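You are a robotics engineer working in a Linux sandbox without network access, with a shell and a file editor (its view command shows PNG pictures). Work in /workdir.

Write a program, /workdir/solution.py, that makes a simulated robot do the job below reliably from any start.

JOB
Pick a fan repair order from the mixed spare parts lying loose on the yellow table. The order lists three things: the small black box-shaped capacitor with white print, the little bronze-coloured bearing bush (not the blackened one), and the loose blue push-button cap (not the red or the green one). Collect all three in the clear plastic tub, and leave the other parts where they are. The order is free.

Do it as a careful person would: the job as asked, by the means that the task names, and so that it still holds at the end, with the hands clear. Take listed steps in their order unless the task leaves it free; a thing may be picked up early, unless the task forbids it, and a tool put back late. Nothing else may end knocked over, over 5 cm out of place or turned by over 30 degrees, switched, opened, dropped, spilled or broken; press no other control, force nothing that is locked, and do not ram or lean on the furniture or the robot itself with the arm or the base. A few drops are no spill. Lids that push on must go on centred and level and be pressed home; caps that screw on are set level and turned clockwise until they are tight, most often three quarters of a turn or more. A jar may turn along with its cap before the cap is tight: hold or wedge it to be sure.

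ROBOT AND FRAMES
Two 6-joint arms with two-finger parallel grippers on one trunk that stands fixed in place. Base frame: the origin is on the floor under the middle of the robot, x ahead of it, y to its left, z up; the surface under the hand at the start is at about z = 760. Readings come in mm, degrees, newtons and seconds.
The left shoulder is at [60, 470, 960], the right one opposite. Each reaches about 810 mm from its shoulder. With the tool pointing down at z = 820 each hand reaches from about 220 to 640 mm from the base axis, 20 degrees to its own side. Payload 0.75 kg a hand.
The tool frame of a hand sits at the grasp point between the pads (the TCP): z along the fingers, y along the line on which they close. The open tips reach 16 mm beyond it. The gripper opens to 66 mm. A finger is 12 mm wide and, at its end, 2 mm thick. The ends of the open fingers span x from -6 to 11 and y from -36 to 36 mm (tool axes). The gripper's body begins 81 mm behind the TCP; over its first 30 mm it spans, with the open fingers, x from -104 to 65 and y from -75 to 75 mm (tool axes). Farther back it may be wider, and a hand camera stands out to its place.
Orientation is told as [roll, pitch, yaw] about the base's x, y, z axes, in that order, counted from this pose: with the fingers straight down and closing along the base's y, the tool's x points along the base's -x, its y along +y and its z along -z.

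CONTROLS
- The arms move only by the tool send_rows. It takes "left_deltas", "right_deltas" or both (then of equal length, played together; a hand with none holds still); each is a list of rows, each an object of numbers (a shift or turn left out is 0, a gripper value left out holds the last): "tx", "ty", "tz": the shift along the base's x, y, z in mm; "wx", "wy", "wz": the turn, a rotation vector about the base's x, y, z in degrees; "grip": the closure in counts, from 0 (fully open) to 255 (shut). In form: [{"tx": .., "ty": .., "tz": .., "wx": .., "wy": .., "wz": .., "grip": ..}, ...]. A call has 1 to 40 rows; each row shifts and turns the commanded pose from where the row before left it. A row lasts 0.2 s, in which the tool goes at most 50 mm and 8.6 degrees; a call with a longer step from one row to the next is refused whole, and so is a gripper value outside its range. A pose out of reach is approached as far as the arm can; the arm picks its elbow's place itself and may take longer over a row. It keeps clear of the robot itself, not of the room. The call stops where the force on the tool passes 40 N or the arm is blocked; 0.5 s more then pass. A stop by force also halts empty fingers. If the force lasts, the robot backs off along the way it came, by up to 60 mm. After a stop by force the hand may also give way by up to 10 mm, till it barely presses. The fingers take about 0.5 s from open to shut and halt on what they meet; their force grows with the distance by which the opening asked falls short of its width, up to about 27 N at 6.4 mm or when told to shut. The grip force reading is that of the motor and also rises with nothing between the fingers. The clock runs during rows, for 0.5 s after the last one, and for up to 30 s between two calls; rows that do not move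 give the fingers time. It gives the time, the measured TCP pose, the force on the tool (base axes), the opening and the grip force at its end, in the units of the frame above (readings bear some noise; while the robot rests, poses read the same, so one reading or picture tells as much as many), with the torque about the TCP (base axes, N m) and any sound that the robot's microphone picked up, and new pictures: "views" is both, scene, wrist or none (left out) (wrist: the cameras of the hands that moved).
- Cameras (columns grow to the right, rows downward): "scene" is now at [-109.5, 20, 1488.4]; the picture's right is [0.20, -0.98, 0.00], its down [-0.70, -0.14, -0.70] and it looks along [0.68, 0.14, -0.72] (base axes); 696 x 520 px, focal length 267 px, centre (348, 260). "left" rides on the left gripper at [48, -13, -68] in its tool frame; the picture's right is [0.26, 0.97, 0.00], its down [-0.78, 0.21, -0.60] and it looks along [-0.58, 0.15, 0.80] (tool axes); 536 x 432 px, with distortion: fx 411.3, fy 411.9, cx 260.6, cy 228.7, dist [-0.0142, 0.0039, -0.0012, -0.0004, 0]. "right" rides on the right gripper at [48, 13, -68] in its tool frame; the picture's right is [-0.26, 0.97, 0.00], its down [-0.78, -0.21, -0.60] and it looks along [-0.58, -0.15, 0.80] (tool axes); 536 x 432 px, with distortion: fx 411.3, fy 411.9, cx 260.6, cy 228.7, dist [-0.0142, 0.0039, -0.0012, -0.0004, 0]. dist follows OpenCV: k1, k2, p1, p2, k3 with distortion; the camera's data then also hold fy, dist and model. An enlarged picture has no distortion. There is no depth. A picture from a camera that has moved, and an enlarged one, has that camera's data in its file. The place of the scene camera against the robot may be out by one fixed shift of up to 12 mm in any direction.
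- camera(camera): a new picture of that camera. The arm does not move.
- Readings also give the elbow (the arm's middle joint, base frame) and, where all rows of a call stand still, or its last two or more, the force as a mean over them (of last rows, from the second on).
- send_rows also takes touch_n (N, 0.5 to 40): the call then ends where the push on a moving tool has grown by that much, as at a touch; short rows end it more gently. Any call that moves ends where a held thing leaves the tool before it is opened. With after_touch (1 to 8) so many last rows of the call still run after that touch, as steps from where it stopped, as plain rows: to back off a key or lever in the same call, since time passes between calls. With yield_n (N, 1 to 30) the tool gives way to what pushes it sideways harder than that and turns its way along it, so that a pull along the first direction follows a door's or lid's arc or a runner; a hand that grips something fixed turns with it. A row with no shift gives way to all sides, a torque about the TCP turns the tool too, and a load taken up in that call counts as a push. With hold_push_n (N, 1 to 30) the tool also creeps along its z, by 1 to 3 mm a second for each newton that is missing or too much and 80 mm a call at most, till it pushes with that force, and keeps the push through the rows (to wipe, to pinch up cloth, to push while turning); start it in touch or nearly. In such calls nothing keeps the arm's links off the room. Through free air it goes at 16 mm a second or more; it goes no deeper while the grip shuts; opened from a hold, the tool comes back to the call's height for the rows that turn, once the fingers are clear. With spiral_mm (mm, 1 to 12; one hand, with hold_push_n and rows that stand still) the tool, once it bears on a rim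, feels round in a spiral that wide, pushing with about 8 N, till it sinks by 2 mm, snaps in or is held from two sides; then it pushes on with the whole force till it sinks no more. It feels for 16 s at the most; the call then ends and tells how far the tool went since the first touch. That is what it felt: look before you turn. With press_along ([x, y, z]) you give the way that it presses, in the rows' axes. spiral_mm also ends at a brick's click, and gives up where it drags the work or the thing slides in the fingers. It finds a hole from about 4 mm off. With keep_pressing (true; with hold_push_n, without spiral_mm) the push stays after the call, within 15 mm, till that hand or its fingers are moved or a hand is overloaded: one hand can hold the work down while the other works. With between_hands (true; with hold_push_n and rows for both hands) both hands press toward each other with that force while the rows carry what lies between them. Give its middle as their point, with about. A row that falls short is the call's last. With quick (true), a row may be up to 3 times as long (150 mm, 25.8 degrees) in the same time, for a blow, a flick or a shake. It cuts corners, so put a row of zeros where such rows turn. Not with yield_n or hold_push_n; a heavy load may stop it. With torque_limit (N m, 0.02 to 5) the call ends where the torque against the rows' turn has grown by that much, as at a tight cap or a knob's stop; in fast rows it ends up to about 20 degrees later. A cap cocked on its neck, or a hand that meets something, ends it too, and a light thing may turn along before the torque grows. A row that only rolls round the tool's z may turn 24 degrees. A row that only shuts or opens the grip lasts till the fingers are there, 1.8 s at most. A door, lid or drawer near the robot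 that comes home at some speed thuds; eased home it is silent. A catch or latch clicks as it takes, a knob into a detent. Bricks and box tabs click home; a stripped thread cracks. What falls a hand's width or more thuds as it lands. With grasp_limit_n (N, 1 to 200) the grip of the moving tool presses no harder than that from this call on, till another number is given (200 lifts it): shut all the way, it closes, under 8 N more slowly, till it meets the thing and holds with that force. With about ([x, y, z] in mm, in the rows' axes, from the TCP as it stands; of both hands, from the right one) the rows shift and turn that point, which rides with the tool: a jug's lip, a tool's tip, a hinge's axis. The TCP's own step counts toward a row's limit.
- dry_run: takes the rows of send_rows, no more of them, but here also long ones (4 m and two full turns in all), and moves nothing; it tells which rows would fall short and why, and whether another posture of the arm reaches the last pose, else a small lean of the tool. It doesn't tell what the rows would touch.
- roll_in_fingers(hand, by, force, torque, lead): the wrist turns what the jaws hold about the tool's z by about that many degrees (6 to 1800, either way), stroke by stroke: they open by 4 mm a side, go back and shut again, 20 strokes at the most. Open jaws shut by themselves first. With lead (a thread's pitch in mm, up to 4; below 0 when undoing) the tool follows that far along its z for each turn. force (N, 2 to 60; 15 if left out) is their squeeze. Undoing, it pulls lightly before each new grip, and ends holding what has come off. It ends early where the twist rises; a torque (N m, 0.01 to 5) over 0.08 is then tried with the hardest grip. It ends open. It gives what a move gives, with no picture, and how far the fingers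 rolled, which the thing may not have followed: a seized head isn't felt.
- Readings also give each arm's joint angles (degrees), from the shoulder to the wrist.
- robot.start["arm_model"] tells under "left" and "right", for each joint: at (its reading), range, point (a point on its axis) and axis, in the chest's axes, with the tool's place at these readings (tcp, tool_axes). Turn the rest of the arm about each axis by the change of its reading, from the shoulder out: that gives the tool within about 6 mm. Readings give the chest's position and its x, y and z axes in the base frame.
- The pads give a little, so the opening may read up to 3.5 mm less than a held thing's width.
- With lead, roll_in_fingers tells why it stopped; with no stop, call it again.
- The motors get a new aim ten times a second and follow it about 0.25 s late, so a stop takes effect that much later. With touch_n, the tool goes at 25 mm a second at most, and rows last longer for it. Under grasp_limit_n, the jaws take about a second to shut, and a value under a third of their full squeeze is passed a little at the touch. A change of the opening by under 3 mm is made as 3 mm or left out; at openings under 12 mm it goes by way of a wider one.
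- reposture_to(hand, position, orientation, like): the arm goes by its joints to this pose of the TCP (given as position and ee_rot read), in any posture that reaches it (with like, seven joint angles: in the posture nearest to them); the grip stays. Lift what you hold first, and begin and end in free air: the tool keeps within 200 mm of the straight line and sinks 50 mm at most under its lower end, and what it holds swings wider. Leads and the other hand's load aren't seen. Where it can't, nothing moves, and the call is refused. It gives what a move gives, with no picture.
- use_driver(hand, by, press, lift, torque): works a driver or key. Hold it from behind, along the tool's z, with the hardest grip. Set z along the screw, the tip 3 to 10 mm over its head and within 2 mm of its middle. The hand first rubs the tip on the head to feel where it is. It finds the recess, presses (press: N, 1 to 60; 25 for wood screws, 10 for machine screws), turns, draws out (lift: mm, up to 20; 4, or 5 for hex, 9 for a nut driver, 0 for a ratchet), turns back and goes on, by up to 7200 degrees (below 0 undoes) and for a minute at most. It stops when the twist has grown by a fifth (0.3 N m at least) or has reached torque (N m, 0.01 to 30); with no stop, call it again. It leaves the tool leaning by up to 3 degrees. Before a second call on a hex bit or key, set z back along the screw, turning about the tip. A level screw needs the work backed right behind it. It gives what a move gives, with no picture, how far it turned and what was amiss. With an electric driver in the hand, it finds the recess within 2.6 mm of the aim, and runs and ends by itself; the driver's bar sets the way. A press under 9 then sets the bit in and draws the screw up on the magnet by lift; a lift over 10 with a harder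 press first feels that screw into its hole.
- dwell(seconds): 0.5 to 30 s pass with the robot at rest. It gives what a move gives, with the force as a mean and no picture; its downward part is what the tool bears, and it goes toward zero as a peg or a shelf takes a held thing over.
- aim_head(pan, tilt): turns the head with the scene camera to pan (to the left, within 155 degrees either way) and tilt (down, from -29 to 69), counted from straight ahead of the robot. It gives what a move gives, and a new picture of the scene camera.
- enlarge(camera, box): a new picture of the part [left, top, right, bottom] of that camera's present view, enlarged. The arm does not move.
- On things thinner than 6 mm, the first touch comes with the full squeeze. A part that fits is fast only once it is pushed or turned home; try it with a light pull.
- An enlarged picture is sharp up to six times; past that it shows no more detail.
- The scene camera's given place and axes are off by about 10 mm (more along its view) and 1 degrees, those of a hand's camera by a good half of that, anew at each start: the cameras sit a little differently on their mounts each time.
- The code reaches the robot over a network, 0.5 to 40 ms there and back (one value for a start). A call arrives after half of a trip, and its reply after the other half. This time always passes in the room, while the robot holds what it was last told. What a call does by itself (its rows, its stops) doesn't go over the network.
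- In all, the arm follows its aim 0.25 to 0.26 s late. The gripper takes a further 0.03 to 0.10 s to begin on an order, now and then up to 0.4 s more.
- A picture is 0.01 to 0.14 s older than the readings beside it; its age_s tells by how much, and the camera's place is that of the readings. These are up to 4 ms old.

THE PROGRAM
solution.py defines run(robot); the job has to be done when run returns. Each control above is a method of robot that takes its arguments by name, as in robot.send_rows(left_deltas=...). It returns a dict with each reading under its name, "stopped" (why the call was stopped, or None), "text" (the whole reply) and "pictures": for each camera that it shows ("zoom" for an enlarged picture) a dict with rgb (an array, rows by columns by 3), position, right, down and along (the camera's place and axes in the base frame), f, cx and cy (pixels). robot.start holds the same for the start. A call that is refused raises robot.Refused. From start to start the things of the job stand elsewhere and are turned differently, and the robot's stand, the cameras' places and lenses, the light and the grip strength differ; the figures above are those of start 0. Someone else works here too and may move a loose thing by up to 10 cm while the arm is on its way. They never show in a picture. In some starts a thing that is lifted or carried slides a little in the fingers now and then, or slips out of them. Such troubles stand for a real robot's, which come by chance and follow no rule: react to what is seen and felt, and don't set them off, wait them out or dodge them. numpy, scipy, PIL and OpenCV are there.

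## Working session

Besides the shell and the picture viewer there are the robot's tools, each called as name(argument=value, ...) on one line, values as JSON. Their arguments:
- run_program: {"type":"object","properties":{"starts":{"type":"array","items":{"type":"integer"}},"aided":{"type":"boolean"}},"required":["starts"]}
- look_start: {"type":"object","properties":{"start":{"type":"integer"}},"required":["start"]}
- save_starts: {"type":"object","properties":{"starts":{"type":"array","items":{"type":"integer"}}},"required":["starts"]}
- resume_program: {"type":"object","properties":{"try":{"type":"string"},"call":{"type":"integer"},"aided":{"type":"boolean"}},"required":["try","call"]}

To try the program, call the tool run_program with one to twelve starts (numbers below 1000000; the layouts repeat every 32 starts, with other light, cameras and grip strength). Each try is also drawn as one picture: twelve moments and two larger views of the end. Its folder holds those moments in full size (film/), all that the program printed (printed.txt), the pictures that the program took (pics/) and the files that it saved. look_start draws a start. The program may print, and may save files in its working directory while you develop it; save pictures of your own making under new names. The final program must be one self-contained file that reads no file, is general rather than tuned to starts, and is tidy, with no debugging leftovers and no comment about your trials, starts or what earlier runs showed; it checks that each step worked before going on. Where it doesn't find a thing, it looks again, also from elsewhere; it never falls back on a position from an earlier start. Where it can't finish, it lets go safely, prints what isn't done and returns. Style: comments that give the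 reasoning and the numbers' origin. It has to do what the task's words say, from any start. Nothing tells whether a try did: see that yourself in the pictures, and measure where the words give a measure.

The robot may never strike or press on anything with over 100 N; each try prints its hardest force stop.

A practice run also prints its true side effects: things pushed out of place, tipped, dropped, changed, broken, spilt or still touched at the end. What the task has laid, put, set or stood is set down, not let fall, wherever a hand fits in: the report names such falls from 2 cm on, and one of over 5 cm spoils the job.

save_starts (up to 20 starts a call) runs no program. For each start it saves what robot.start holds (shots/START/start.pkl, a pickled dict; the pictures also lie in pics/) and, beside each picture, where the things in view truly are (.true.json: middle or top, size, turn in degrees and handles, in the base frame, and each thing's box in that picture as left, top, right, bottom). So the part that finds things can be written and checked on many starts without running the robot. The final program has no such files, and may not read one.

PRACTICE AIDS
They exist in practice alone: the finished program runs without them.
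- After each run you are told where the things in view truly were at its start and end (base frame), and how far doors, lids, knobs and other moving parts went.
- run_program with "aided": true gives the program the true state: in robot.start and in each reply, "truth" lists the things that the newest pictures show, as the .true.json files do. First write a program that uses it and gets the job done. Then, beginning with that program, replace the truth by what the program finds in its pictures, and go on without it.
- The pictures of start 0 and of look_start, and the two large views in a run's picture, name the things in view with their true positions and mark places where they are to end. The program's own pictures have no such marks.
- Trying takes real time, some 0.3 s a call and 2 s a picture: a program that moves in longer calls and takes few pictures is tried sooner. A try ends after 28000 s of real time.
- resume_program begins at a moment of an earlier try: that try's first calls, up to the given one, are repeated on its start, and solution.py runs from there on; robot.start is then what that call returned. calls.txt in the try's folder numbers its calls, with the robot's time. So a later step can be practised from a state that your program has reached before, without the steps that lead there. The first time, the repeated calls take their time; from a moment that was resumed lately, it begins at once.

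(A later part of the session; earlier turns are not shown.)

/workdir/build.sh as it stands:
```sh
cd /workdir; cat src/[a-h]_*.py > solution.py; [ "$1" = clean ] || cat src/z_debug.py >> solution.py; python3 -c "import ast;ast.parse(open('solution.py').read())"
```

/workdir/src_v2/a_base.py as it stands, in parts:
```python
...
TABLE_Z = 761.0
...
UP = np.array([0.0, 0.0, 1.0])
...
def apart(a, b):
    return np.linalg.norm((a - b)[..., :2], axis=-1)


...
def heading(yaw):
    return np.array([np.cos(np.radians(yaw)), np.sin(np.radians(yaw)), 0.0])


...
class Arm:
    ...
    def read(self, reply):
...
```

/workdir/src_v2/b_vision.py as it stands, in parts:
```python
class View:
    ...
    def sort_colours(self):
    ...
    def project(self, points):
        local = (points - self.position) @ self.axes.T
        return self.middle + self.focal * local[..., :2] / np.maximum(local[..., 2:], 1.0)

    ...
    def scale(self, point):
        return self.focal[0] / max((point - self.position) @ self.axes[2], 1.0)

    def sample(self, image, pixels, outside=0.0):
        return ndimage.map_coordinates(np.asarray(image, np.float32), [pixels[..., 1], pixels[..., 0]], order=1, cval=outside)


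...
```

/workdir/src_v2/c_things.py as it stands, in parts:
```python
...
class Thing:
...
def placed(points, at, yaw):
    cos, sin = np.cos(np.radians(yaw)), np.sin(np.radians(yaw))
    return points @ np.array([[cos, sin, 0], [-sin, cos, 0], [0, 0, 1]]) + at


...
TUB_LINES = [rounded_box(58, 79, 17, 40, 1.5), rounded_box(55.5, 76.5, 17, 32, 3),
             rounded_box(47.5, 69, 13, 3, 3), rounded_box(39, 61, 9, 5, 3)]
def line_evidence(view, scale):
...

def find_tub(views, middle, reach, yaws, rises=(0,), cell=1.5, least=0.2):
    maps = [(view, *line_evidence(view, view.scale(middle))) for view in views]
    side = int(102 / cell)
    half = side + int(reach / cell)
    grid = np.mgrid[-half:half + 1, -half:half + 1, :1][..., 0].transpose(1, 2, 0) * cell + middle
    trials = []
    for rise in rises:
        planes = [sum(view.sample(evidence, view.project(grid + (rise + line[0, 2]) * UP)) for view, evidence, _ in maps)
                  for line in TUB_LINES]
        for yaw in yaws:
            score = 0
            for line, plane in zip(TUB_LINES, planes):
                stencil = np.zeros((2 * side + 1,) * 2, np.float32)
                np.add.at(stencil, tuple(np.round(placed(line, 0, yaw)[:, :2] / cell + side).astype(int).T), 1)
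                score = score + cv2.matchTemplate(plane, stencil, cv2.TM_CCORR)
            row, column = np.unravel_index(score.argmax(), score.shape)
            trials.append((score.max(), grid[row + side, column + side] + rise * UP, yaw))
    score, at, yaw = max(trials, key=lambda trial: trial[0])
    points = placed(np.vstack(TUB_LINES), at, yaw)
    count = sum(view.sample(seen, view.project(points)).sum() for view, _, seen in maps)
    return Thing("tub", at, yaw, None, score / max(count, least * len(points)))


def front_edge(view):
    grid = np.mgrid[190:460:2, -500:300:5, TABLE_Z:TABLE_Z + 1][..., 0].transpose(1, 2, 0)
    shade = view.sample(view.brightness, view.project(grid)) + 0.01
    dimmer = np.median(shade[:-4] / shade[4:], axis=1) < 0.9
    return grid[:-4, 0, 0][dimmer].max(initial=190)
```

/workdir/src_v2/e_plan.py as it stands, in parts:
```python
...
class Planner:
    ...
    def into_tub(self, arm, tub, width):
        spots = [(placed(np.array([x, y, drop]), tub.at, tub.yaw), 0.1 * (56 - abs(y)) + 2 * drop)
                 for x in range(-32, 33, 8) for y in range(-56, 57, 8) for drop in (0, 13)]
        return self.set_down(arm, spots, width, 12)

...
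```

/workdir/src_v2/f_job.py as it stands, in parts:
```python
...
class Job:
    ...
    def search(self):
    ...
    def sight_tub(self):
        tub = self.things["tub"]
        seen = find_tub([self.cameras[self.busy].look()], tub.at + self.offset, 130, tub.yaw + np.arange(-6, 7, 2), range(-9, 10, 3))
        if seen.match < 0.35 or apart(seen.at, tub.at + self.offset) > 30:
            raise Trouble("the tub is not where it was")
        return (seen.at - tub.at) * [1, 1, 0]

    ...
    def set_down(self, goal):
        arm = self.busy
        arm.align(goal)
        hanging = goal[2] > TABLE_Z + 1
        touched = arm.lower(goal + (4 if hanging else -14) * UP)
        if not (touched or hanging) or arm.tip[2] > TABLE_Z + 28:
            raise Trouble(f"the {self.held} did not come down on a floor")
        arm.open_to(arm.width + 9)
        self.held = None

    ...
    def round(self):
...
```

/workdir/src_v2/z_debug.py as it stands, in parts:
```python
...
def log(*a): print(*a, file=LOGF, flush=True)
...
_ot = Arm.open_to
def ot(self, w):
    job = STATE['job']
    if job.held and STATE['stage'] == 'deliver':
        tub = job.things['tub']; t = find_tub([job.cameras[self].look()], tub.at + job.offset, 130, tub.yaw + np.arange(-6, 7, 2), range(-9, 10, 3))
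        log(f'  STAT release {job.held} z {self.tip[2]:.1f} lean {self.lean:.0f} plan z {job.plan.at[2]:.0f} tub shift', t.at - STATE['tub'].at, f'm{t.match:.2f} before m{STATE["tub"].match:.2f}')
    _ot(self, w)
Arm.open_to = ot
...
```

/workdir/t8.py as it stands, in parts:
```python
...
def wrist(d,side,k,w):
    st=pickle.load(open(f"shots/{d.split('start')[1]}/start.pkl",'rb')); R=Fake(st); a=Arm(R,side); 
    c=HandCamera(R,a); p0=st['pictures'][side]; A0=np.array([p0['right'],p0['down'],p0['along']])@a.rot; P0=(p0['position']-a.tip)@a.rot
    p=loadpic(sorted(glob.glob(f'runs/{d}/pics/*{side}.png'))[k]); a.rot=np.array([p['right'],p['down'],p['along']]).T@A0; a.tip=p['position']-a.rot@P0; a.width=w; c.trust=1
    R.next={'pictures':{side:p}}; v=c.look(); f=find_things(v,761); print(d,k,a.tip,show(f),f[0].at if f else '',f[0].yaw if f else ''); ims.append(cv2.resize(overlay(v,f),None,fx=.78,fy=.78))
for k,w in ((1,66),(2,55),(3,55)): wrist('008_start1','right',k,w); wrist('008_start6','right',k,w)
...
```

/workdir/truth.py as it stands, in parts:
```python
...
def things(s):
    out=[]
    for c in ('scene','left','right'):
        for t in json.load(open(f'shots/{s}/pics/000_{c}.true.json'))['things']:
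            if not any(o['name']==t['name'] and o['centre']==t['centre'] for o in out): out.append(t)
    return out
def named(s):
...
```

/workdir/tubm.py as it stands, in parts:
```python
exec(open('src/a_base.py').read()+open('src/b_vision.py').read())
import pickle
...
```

View /workdir/tmp/m.png

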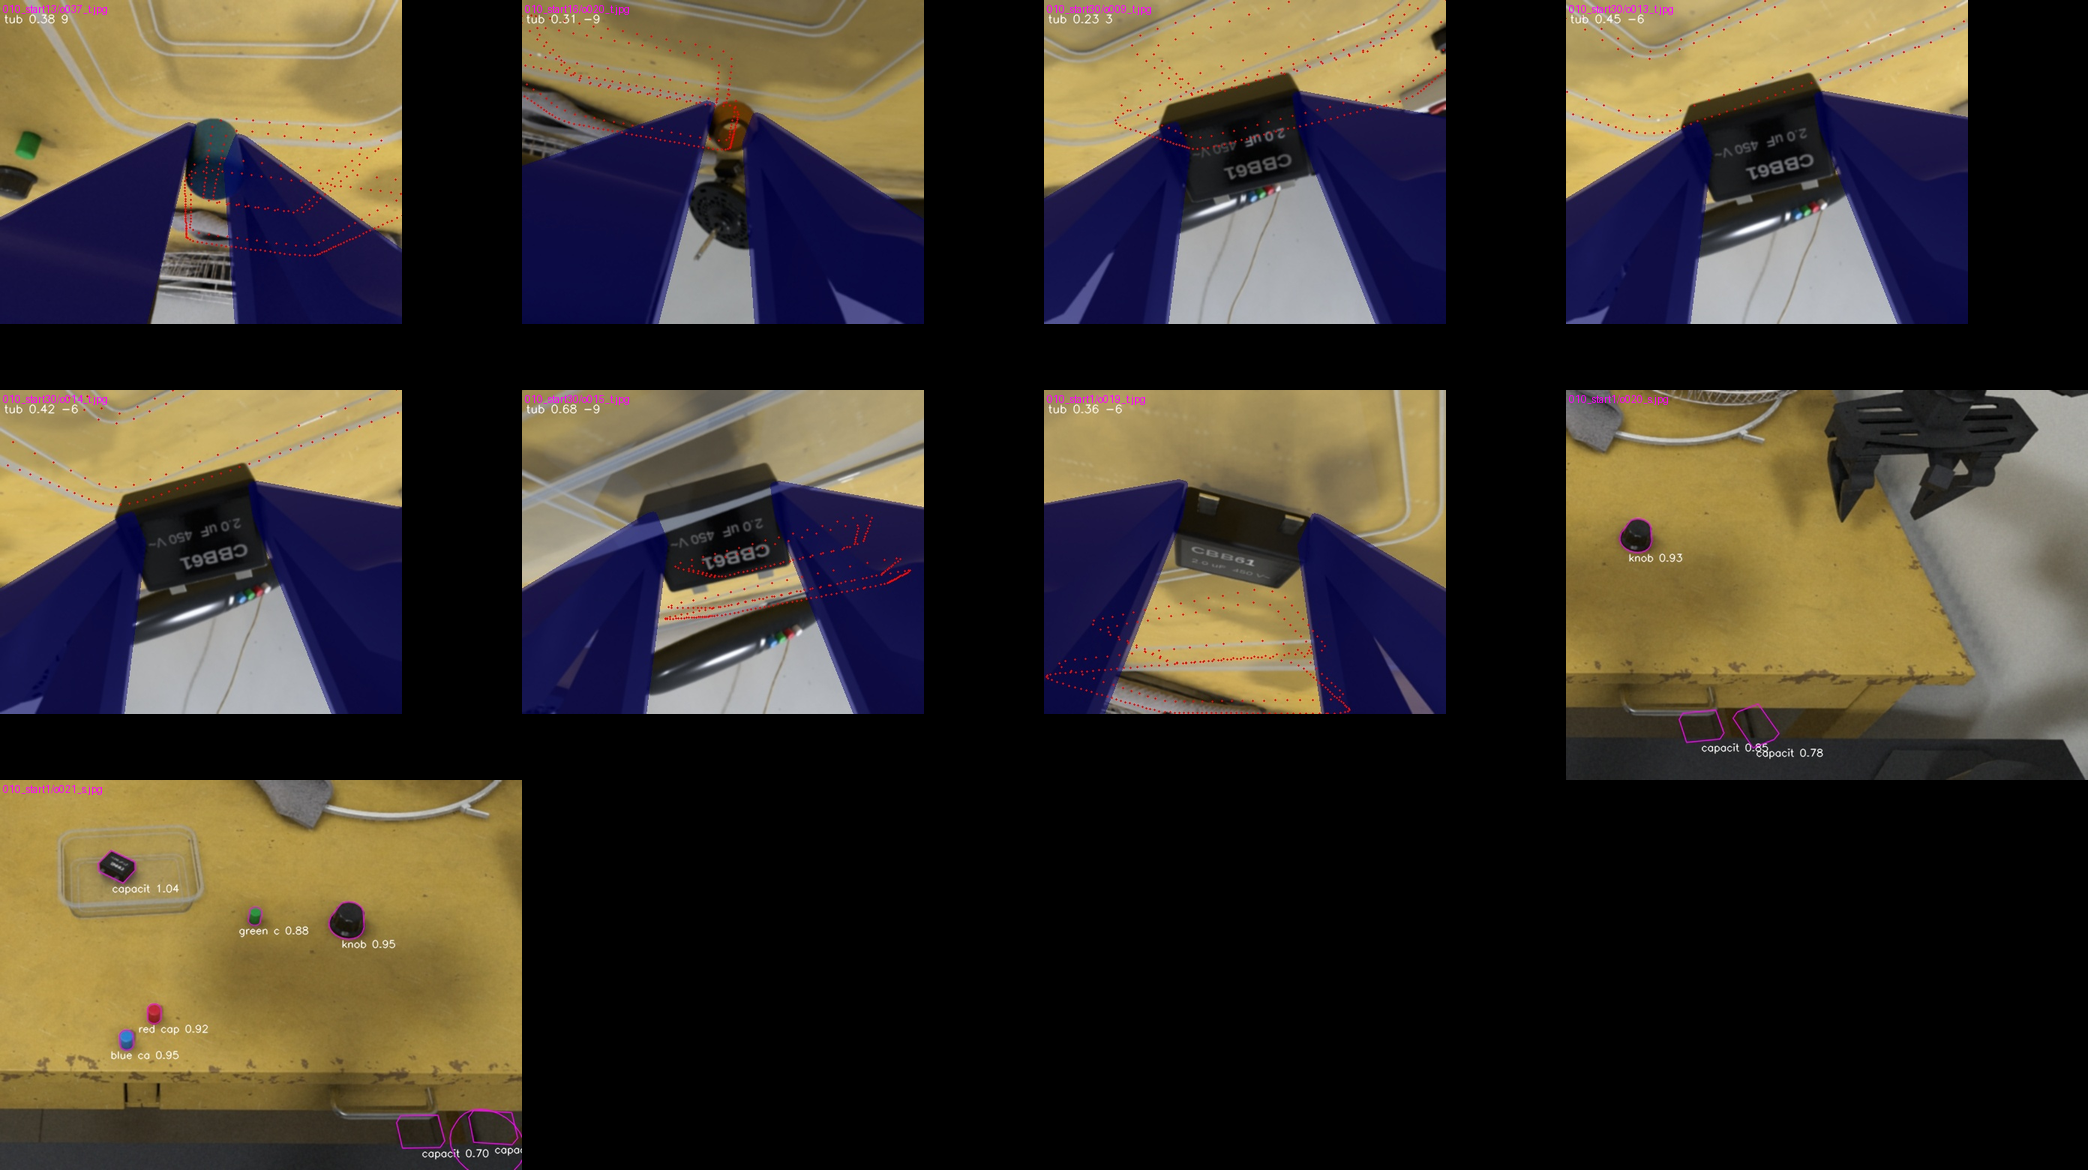

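```bash
cd /workdir && python3 - <<'EOF'
s=open('src/b_vision.py').read()
s=s.replace("return self.focal[0] / max((point - self.position) @ self.axes[2], 1.0)","return self.focal[0] / np.maximum((point - self.position) @ self.axes[2], 1.0)")
open('src/b_vision.py','w').write(s)
s=open('src/c_things.py').read()
a=s.index("def find_tub("); b=s.index("def front_edge")
s=s[:a]+'''def find_tub(views, middle, reach, yaws, rises=(0,), cell=1.5, least=0.2):
    evidence, seen = zip(*(line_evidence(view, view.scale(middle)) for view in views))

    def gather(images, points):
        return sum(view.sample(image, view.project(points)) * np.minimum(view.scale(points) / view.scale(middle), 1) ** 2
                   for view, image in zip(views, images)).astype(np.float32)

    side = int(102 / cell)
    half = side + int(reach / cell)
    grid = np.mgrid[-half:half + 1, -half:half + 1, :1][..., 0].transpose(1, 2, 0) * cell + middle
    trials = []
    for rise in rises:
        planes = [gather(evidence, grid + (rise + line[0, 2]) * UP) for line in TUB_LINES]
        for yaw in yaws:
            score = 0
            for line, plane in zip(TUB_LINES, planes):
                stencil = np.zeros((2 * side + 1,) * 2, np.float32)
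                np.add.at(stencil, tuple(np.round(placed(line, 0, yaw)[:, :2] / cell + side).astype(int).T), 1)
                score = score + cv2.matchTemplate(plane, stencil, cv2.TM_CCORR)
            row, column = np.unravel_index(score.argmax(), score.shape)
            trials.append((score.max(), grid[row + side, column + side] + rise * UP, yaw))
    score, at, yaw = max(trials, key=lambda trial: trial[0])
    points = placed(np.vstack(TUB_LINES), at, yaw)
    return Thing("tub", at, yaw, None, score / max(gather(seen, points).sum(), least * len(points)))


'''+s[b:]
open('src/c_things.py','w').write(s)
open('lib.py','a').write('''
def loadview(f):
    d=pickle.load(open(f,'rb')); v=View.__new__(View); v.rgb=np.float32(cv2.imdecode(d['png'],1)); v.hidden=np.unpackbits(d['hidden']).reshape(v.rgb.shape[:2])>0
    for k in ('position','axes','focal','middle'): setattr(v,k,d[k])
    v.sort_colours(); return v,d
''')
EOF
cat > t12.py <<'EOF'
exec(open('lib.py').read())
from multiprocessing import Pool
import re
cv2.setNumThreads(1)
def job(f):
    v,d=loadview(f); s=int(re.search(r'start(\d+)',f)[1]); y=named(s%32)['tub']['yaw']; e=d['expected']; out=f'{f[5:]:24} h{v.position[2]-761:4.0f}'
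    t=find_tub([v],e,130,y+np.arange(-8,9,2),range(-9,10,3)); out+=f' d{t.at-e} y{t.yaw-y:3.0f} m{t.match:.2f} | moved:'
    if v.position[2]>761+85:
      for a in (0,90,180,270):
        e2=e+80*heading(y+a+20); u=find_tub([v],e2,130,y+np.arange(-8,9,4),range(-9,10,6)); out+=f' {apart(u.at,e2):.0f}/{u.match:.2f}'
    return out
with Pool(6) as p:
    for o in p.imap(job,sorted(glob.glob('runs/010_start*/v*.pkl'))): print(o)
EOF
nproc; time python3 t12.py
```

```text
2
010_start1/v017.pkl      h 124 d[  4.5 -13.5  -3. ] y -6 m0.65 | moved: 82/0.61 94/0.26 82/0.36 64/0.60
010_start1/v018.pkl      h 120 d[  3. -12.   0.] y -6 m0.45 | moved: 80/0.53 95/0.12 84/0.18 64/0.54
010_start1/v019.pkl      h  71 d[91.5 21.   9. ] y -8 m0.34 | moved:
010_start1/v028.pkl      h 122 d[0. 6. 0.] y -4 m0.63 | moved: 82/0.49 74/0.40 76/0.25 87/0.49
010_start1/v029.pkl      h  65 d[-12.   0.   3.] y -2 m0.22 | moved:
010_start1/v038.pkl      h 117 d[-6.  13.5  0. ] y -4 m0.65 | moved: 81/0.48 106/0.33 80/0.57 88/0.51
010_start1/v039.pkl      h 119 d[-6.  6. -3.] y -8 m0.52 | moved: 83/0.51 73/0.57 78/0.58 87/0.51
010_start1/v040.pkl      h 118 d[-6.  13.5  0. ] y -6 m0.58 | moved: 81/0.52 74/0.46 78/0.57 87/0.52
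010_start1/v041.pkl      h  75 d[ 0.  0. -6.] y -4 m0.52 | moved:
010_start11/v009.pkl     h 126 d[-3.  -1.5  3. ] y  0 m0.47 | moved: 83/0.53 78/0.27 134/0.16 82/0.53
010_start11/v010.pkl     h  74 d[54.  64.5  9. ] y  2 m0.36 | moved:
010_start11/v019.pkl     h 126 d[-1.5  4.5  3. ] y  2 m0.63 | moved: 76/0.65 78/0.61 83/0.63 84/0.68
010_start11/v020.pkl     h  73 d[0.  4.5 3. ] y  4 m0.41 | moved:
010_start11/v029.pkl     h 123 d[0.  4.5 3. ] y  4 m0.67 | moved: 77/0.67 78/0.45 84/0.63 80/0.64
010_start11/v030.pkl     h  69 d[0. 6. 3.] y  4 m0.32 | moved:
010_start13/v017.pkl     h 133 d[1.5 0.  3. ] y  0 m0.61 | moved: 79/0.62 80/0.65 81/0.61 79/0.64
010_start13/v018.pkl     h  85 d[ 1.5 -1.5  0. ] y  0 m0.55 | moved:
010_start13/v027.pkl     h 119 d[0. 0. 3.] y  2 m0.65 | moved: 80/0.64 145/0.12 81/0.63 79/0.63
010_start13/v028.pkl     h  63 d[67.5  7.5  9. ] y  8 m0.29 | moved:
010_start13/v037.pkl     h 110 d[1.5 0.  3. ] y  2 m0.35 | moved: 136/0.11 176/0.01 82/0.62 79/0.65
010_start13/v041.pkl     h 121 d[3.  1.5 3. ] y  0 m0.67 | moved: 77/0.48 79/0.23 82/0.64 77/0.66
010_start13/v042.pkl     h 120 d[ 4.5 -1.5  0. ] y  2 m0.65 | moved: 77/0.44 162/0.19 83/0.67 77/0.62
010_start13/v043.pkl     h  64 d[ 72. -51.  -3.] y -8 m0.33 | moved:
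010_start16/v009.pkl     h 121 d[3. 0. 0.] y  0 m0.60 | moved: 81/0.56 80/0.50 79/0.53 87/0.53
010_start16/v010.pkl     h 122 d[ 3.  -1.5  0. ] y  0 m0.66 | moved: 82/0.52 74/0.45 79/0.54 87/0.54
010_start16/v011.pkl     h  69 d[ 7.5  3.  -6. ] y  0 m0.45 | moved:
010_start16/v020.pkl     h  97 d[ 1.5 -1.5  0. ] y  6 m0.54 | moved: 129/0.06 77/0.62 83/0.58 83/0.36
010_start16/v024.pkl     h 111 d[-7.5 -3.   6. ] y  4 m0.63 | moved: 126/0.15 79/0.63 83/0.59 84/0.52
010_start16/v025.pkl     h  57 d[25.5 91.5  6. ] y  4 m0.36 | moved:
010_start16/v034.pkl     h 108 d[ 6.  -7.5  0. ] y  0 m0.66 | moved: 81/0.27 128/0.20 71/0.45 84/0.44
010_start16/v035.pkl     h 113 d[ 6.  -7.5  0. ] y -2 m0.64 | moved: 89/0.29 130/0.20 73/0.54 85/0.55
010_start16/v036.pkl     h  60 d[ 6. -3. -3.] y  0 m0.33 | moved:
010_start17/v009.pkl     h 125 d[0. 3. 0.] y  0 m0.66 | moved: 82/0.52 77/0.50 89/0.26 84/0.53
010_start17/v010.pkl     h  72 d[0.  4.5 0. ] y  0 m0.57 | moved:
010_start17/v019.pkl     h 130 d[ 1.5  1.5 -3. ] y  4 m0.67 | moved: 79/0.65 78/0.55 81/0.62 80/0.63
010_start17/v020.pkl     h  70 d[ 7.5  0.  -6. ] y  4 m0.56 | moved:
010_start17/v029.pkl     h 117 d[ 0.  0. -3.] y  4 m0.68 | moved: 81/0.66 126/0.22 79/0.23 79/0.68
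010_start17/v030.pkl     h  69 d[ 4.5  0.  -6. ] y  6 m0.37 | moved:
010_start21/v017.pkl     h 132 d[4.5 0.  3. ] y -2 m0.59 | moved: 77/0.56 84/0.60 83/0.55 78/0.52
010_start21/v018.pkl     h  74 d[ 9. -3. -6.] y -2 m0.52 | moved:
010_start21/v027.pkl     h 122 d[0.  7.5 0. ] y -2 m0.58 | moved: 77/0.61 70/0.18 85/0.61 90/0.56
010_start21/v028.pkl     h  66 d[ 63. -12.   6.] y  8 m0.31 | moved:
010_start21/v037.pkl     h 111 d[3.  4.5 0. ] y -4 m0.46 | moved: 76/0.41 173/0.01 84/0.46 79/0.54
010_start21/v038.pkl     h  54 d[ 55.5 -13.5   6. ] y  8 m0.41 | moved:
010_start28/v009.pkl     h 130 d[-1.5  0.   3. ] y  0 m0.45 | moved: 82/0.45 80/0.37 128/0.13 81/0.49
010_start28/v010.pkl     h  76 d[0. 0. 0.] y  0 m0.40 | moved:
010_start28/v027.pkl     h 116 d[0. 0. 6.] y  0 m0.29 | moved: 76/0.65 77/0.64 176/0.04 78/0.05
010_start28/v028.pkl     h  61 d[45. 81. -9.] y  4 m0.21 | moved:
010_start28/v038.pkl     h 133 d[-4.5  3.   3. ] y  0 m0.64 | moved: 77/0.67 76/0.55 114/0.20 84/0.67
010_start28/v039.pkl     h  71 d[ 16.5 111.    9. ] y  8 m0.28 | moved:
010_start30/v009.pkl     h  88 d[40.5 64.5  9. ] y  4 m0.25 | moved: 87/0.32 114/0.20 146/0.07 104/0.22
010_start30/v013.pkl     h  96 d[ 12.  -16.5  -3. ] y  8 m0.32 | moved: 91/0.43 93/0.17 130/0.07 63/0.50
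010_start30/v014.pkl     h  96 d[  3.  -16.5  -3. ] y  8 m0.27 | moved: 89/0.32 104/0.11 142/0.05 71/0.45
010_start30/v015.pkl     h  44 d[ 88.5 -40.5  -3. ] y  4 m0.46 | moved:
010_start30/v024.pkl     h 113 d[-13.5  10.5  -6. ] y  2 m0.59 | moved: 79/0.57 59/0.38 87/0.48 101/0.48
010_start30/v025.pkl     h 118 d[-13.5  12.   -6. ] y  2 m0.59 | moved: 77/0.48 59/0.45 85/0.46 91/0.47
010_start30/v026.pkl     h  52 d[-4.5  9.  -6. ] y  4 m0.56 | moved:
010_start30/v035.pkl     h 115 d[-12.   9.  -6.] y  0 m0.62 | moved: 79/0.58 61/0.39 87/0.51 101/0.50
010_start30/v036.pkl     h 122 d[-15.  12.  -6.] y  2 m0.62 | moved: 78/0.52 56/0.46 84/0.53 93/0.54
010_start30/v037.pkl     h  64 d[-6.   7.5 -6. ] y  2 m0.55 | moved:
real	0m27.626s
user	0m48.988s
sys	0m5.315s
```

```bash
cd /workdir && python3 - <<'EOF'
s=open('src/c_things.py').read()
s=s.replace('''    evidence, seen = zip(*(line_evidence(view, view.scale(middle)) for view in views))

    def gather(images, points):
        return sum(view.sample(image, view.project(points)) * np.minimum(view.scale(points) / view.scale(middle), 1) ** 2
                   for view, image in zip(views, images)).astype(np.float32)
''','''    scales = [view.focal[0] / np.linalg.norm(middle - view.position) for view in views]
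    evidence, seen = zip(*map(line_evidence, views, scales))

    def gather(images, points):
        return sum(view.sample(image, view.project(points)) * np.minimum(view.scale(points) / scale, 1) ** 2
                   for view, image, scale in zip(views, images, scales)).astype(np.float32)
''').replace("cell=1.5, least=0.2","cell=1.5, least=0.12")
open('src/c_things.py','w').write(s)
EOF
python3 t12.py | grep -E "h (1..| 9.| 8[6-9])" | cut -c1-125; sed -i 's/find_things(v,761)/find_things(v)/' t8.py; python3 t8.py | cut -c1-60 | head -8
```

```text
010_start1/v017.pkl      h 124 d[  4.5 -13.5  -3. ] y -6 m0.68 | moved: 82/0.61 96/0.65 80/0.61 64/0.61
010_start1/v018.pkl      h 120 d[  3. -12.   0.] y -6 m0.67 | moved: 80/0.53 95/0.60 82/0.62 64/0.54
010_start1/v028.pkl      h 122 d[0. 6. 0.] y -4 m0.64 | moved: 82/0.50 74/0.57 79/0.58 87/0.50
010_start1/v038.pkl      h 117 d[-6.  13.5  0. ] y -4 m0.59 | moved: 81/0.49 72/0.54 80/0.52 88/0.51
010_start1/v039.pkl      h 119 d[-7.5 15.   0. ] y -4 m0.59 | moved: 83/0.51 73/0.58 78/0.49 87/0.51
010_start1/v040.pkl      h 118 d[-6.  13.5  0. ] y -6 m0.58 | moved: 82/0.51 74/0.56 79/0.48 87/0.52
010_start11/v009.pkl     h 126 d[-3.  -1.5  3. ] y  0 m0.58 | moved: 83/0.53 77/0.49 79/0.57 82/0.54
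010_start11/v019.pkl     h 126 d[-1.5  4.5  3. ] y  2 m0.63 | moved: 76/0.65 78/0.64 83/0.64 84/0.68
010_start11/v029.pkl     h 123 d[1.5 3.  3. ] y  4 m0.63 | moved: 77/0.64 78/0.66 84/0.65 80/0.64
010_start13/v017.pkl     h 133 d[1.5 0.  3. ] y  0 m0.61 | moved: 79/0.63 80/0.66 81/0.62 79/0.64
010_start13/v027.pkl     h 119 d[0. 0. 3.] y  2 m0.67 | moved: 80/0.62 80/0.64 81/0.66 79/0.63
010_start13/v037.pkl     h 110 d[ 3. -3.  0.] y  2 m0.67 | moved: 78/0.65 81/0.65 82/0.65 79/0.61
010_start13/v041.pkl     h 121 d[3.  1.5 3. ] y  0 m0.68 | moved: 77/0.65 83/0.67 82/0.64 77/0.66
010_start13/v042.pkl     h 120 d[ 4.5 -1.5  0. ] y  2 m0.67 | moved: 77/0.62 83/0.65 83/0.63 77/0.62
010_start16/v009.pkl     h 121 d[3. 0. 0.] y  0 m0.60 | moved: 81/0.49 75/0.58 79/0.53 87/0.53
010_start16/v010.pkl     h 122 d[ 3.  -1.5  0. ] y  0 m0.61 | moved: 82/0.50 74/0.58 79/0.54 87/0.55
010_start16/v020.pkl     h  97 d[ 1.5 -1.5  0. ] y  6 m0.63 | moved: 77/0.60 77/0.60 83/0.59 83/0.62
010_start16/v024.pkl     h 111 d[-7.5 -3.   6. ] y  4 m0.63 | moved: 77/0.62 77/0.59 83/0.59 83/0.63
010_start16/v034.pkl     h 108 d[ 6.  -7.5  0. ] y  0 m0.67 | moved: 89/0.55 77/0.54 71/0.45 84/0.44
010_start16/v035.pkl     h 113 d[ 6.  -7.5  0. ] y -2 m0.65 | moved: 87/0.62 77/0.58 73/0.55 85/0.56
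010_start17/v009.pkl     h 125 d[0. 3. 0.] y  0 m0.61 | moved: 82/0.52 79/0.52 80/0.59 81/0.51
010_start17/v019.pkl     h 130 d[ 1.5  1.5 -3. ] y  4 m0.64 | moved: 79/0.66 80/0.65 81/0.64 80/0.63
010_start17/v029.pkl     h 117 d[ 0.  0. -3.] y  4 m0.69 | moved: 81/0.67 81/0.67 79/0.65 79/0.68
010_start21/v017.pkl     h 132 d[4.5 0.  3. ] y -2 m0.59 | moved: 77/0.57 82/0.62 83/0.56 78/0.52
010_start21/v027.pkl     h 122 d[0.  7.5 0. ] y -2 m0.59 | moved: 77/0.55 68/0.61 85/0.54 90/0.56
010_start21/v037.pkl     h 111 d[4.5 4.5 0. ] y -4 m0.67 | moved: 72/0.59 74/0.64 87/0.66 79/0.55
010_start28/v009.pkl     h 130 d[-1.5  0.   3. ] y  0 m0.67 | moved: 82/0.59 80/0.63 79/0.64 81/0.61
010_start28/v027.pkl     h 116 d[3. 3. 3.] y  0 m0.65 | moved: 76/0.62 77/0.60 84/0.66 82/0.65
010_start28/v038.pkl     h 133 d[-1.5  3.   0. ] y  0 m0.65 | moved: 77/0.67 76/0.64 77/0.68 84/0.66
010_start30/v009.pkl     h  88 d[40.5 64.5  9. ] y  4 m0.22 | moved: 77/0.27 117/0.23 147/0.20 65/0.27
010_start30/v013.pkl     h  96 d[ 12.  -16.5  -3. ] y  8 m0.50 | moved: 91/0.43 98/0.50 73/0.48 63/0.42
010_start30/v014.pkl     h  96 d[  9.  -13.5  -6. ] y  8 m0.46 | moved: 93/0.37 100/0.42 67/0.45 59/0.33
010_start30/v024.pkl     h 113 d[-13.5  10.5  -6. ] y  2 m0.60 | moved: 79/0.48 59/0.57 87/0.47 101/0.48
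010_start30/v025.pkl     h 118 d[-13.5  12.   -6. ] y  2 m0.59 | moved: 77/0.47 59/0.56 85/0.47 91/0.47
010_start30/v035.pkl     h 115 d[-12.   9.  -6.] y  0 m0.62 | moved: 79/0.50 61/0.58 87/0.51 101/0.50
010_start30/v036.pkl     h 122 d[-15.  12.  -6.] y  2 m0.62 | moved: 78/0.54 56/0.58 84/0.54 93/0.54
007_start0 0.5 0.5 tub 0.67 [-2.  9.] blue :0.94 blue *:0.88
008_start2 0.5 0.5 tub 0.48 [  7. -15.] blue :0.63 blue *:0.
008_start3 0.5 0.5 tub 0.67 [-23.   1.] blue :0.63 blue *:0.
008_start5 0.5 0.5 tub 0.54 [-2. 21.] blue :0.93 blue *:0.84
008_start6 0.4 0.5 tub 0.58 [16. 12.] blue :0.94 blue *:0.88
008_start7 0.4 0.5 tub 0.52 [10.  6.] blue :0.90 blue *:0.88
008_start1 0.7 0.5 tub 0.50 [ 9. 23.] blue :0.94 blue *:0.86
008_start4 0.2 0.5 tub 0.69 [-7.  9.] blue :0.94 blue *:0.81
```

```bash
cd /workdir && python3 - <<'EOF'
s=open('src/e_plan.py').read()
s=s.replace("0.1 * (56 - abs(y)) + 2 * drop)\n                 for x in range(-32, 33, 8) for y in range(-56, 57, 8) for drop in (0, 13)]",
"0.1 * (56 - abs(y)) + cost)\n                 for x in range(-32, 33, 8) for y in range(-56, 57, 8) for drop, cost in ((0, 0), (13, 26), (34, 120))]")
open('src/e_plan.py','w').write(s)
s=open('src/f_job.py').read()
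s=s.replace("if not (touched or hanging) or arm.tip[2] > TABLE_Z + 28:","if not (touched or hanging) or arm.tip[2] > max(TABLE_Z + 28, goal[2] + 8):")
s=s.replace("if seen.match < 0.35 or","if seen.match < 0.4 or")
open('src/f_job.py','w').write(s)
s=open('src/z_debug.py').read()
a=s.index("        tub = job.things['tub']; t = find_tub"); b=s.index("    _ot(self, w)")
s=s[:a]+"""        log(f'  STAT release {job.held} z {self.tip[2]:.1f} lean {self.lean:.0f} plan z {job.plan.at[2]:.0f} m{STATE["tub"].match:.2f}')\n"""+s[b:]
open('src/z_debug.py','w').write(s)
EOF
sh build.sh
```

```text
(no output)
```

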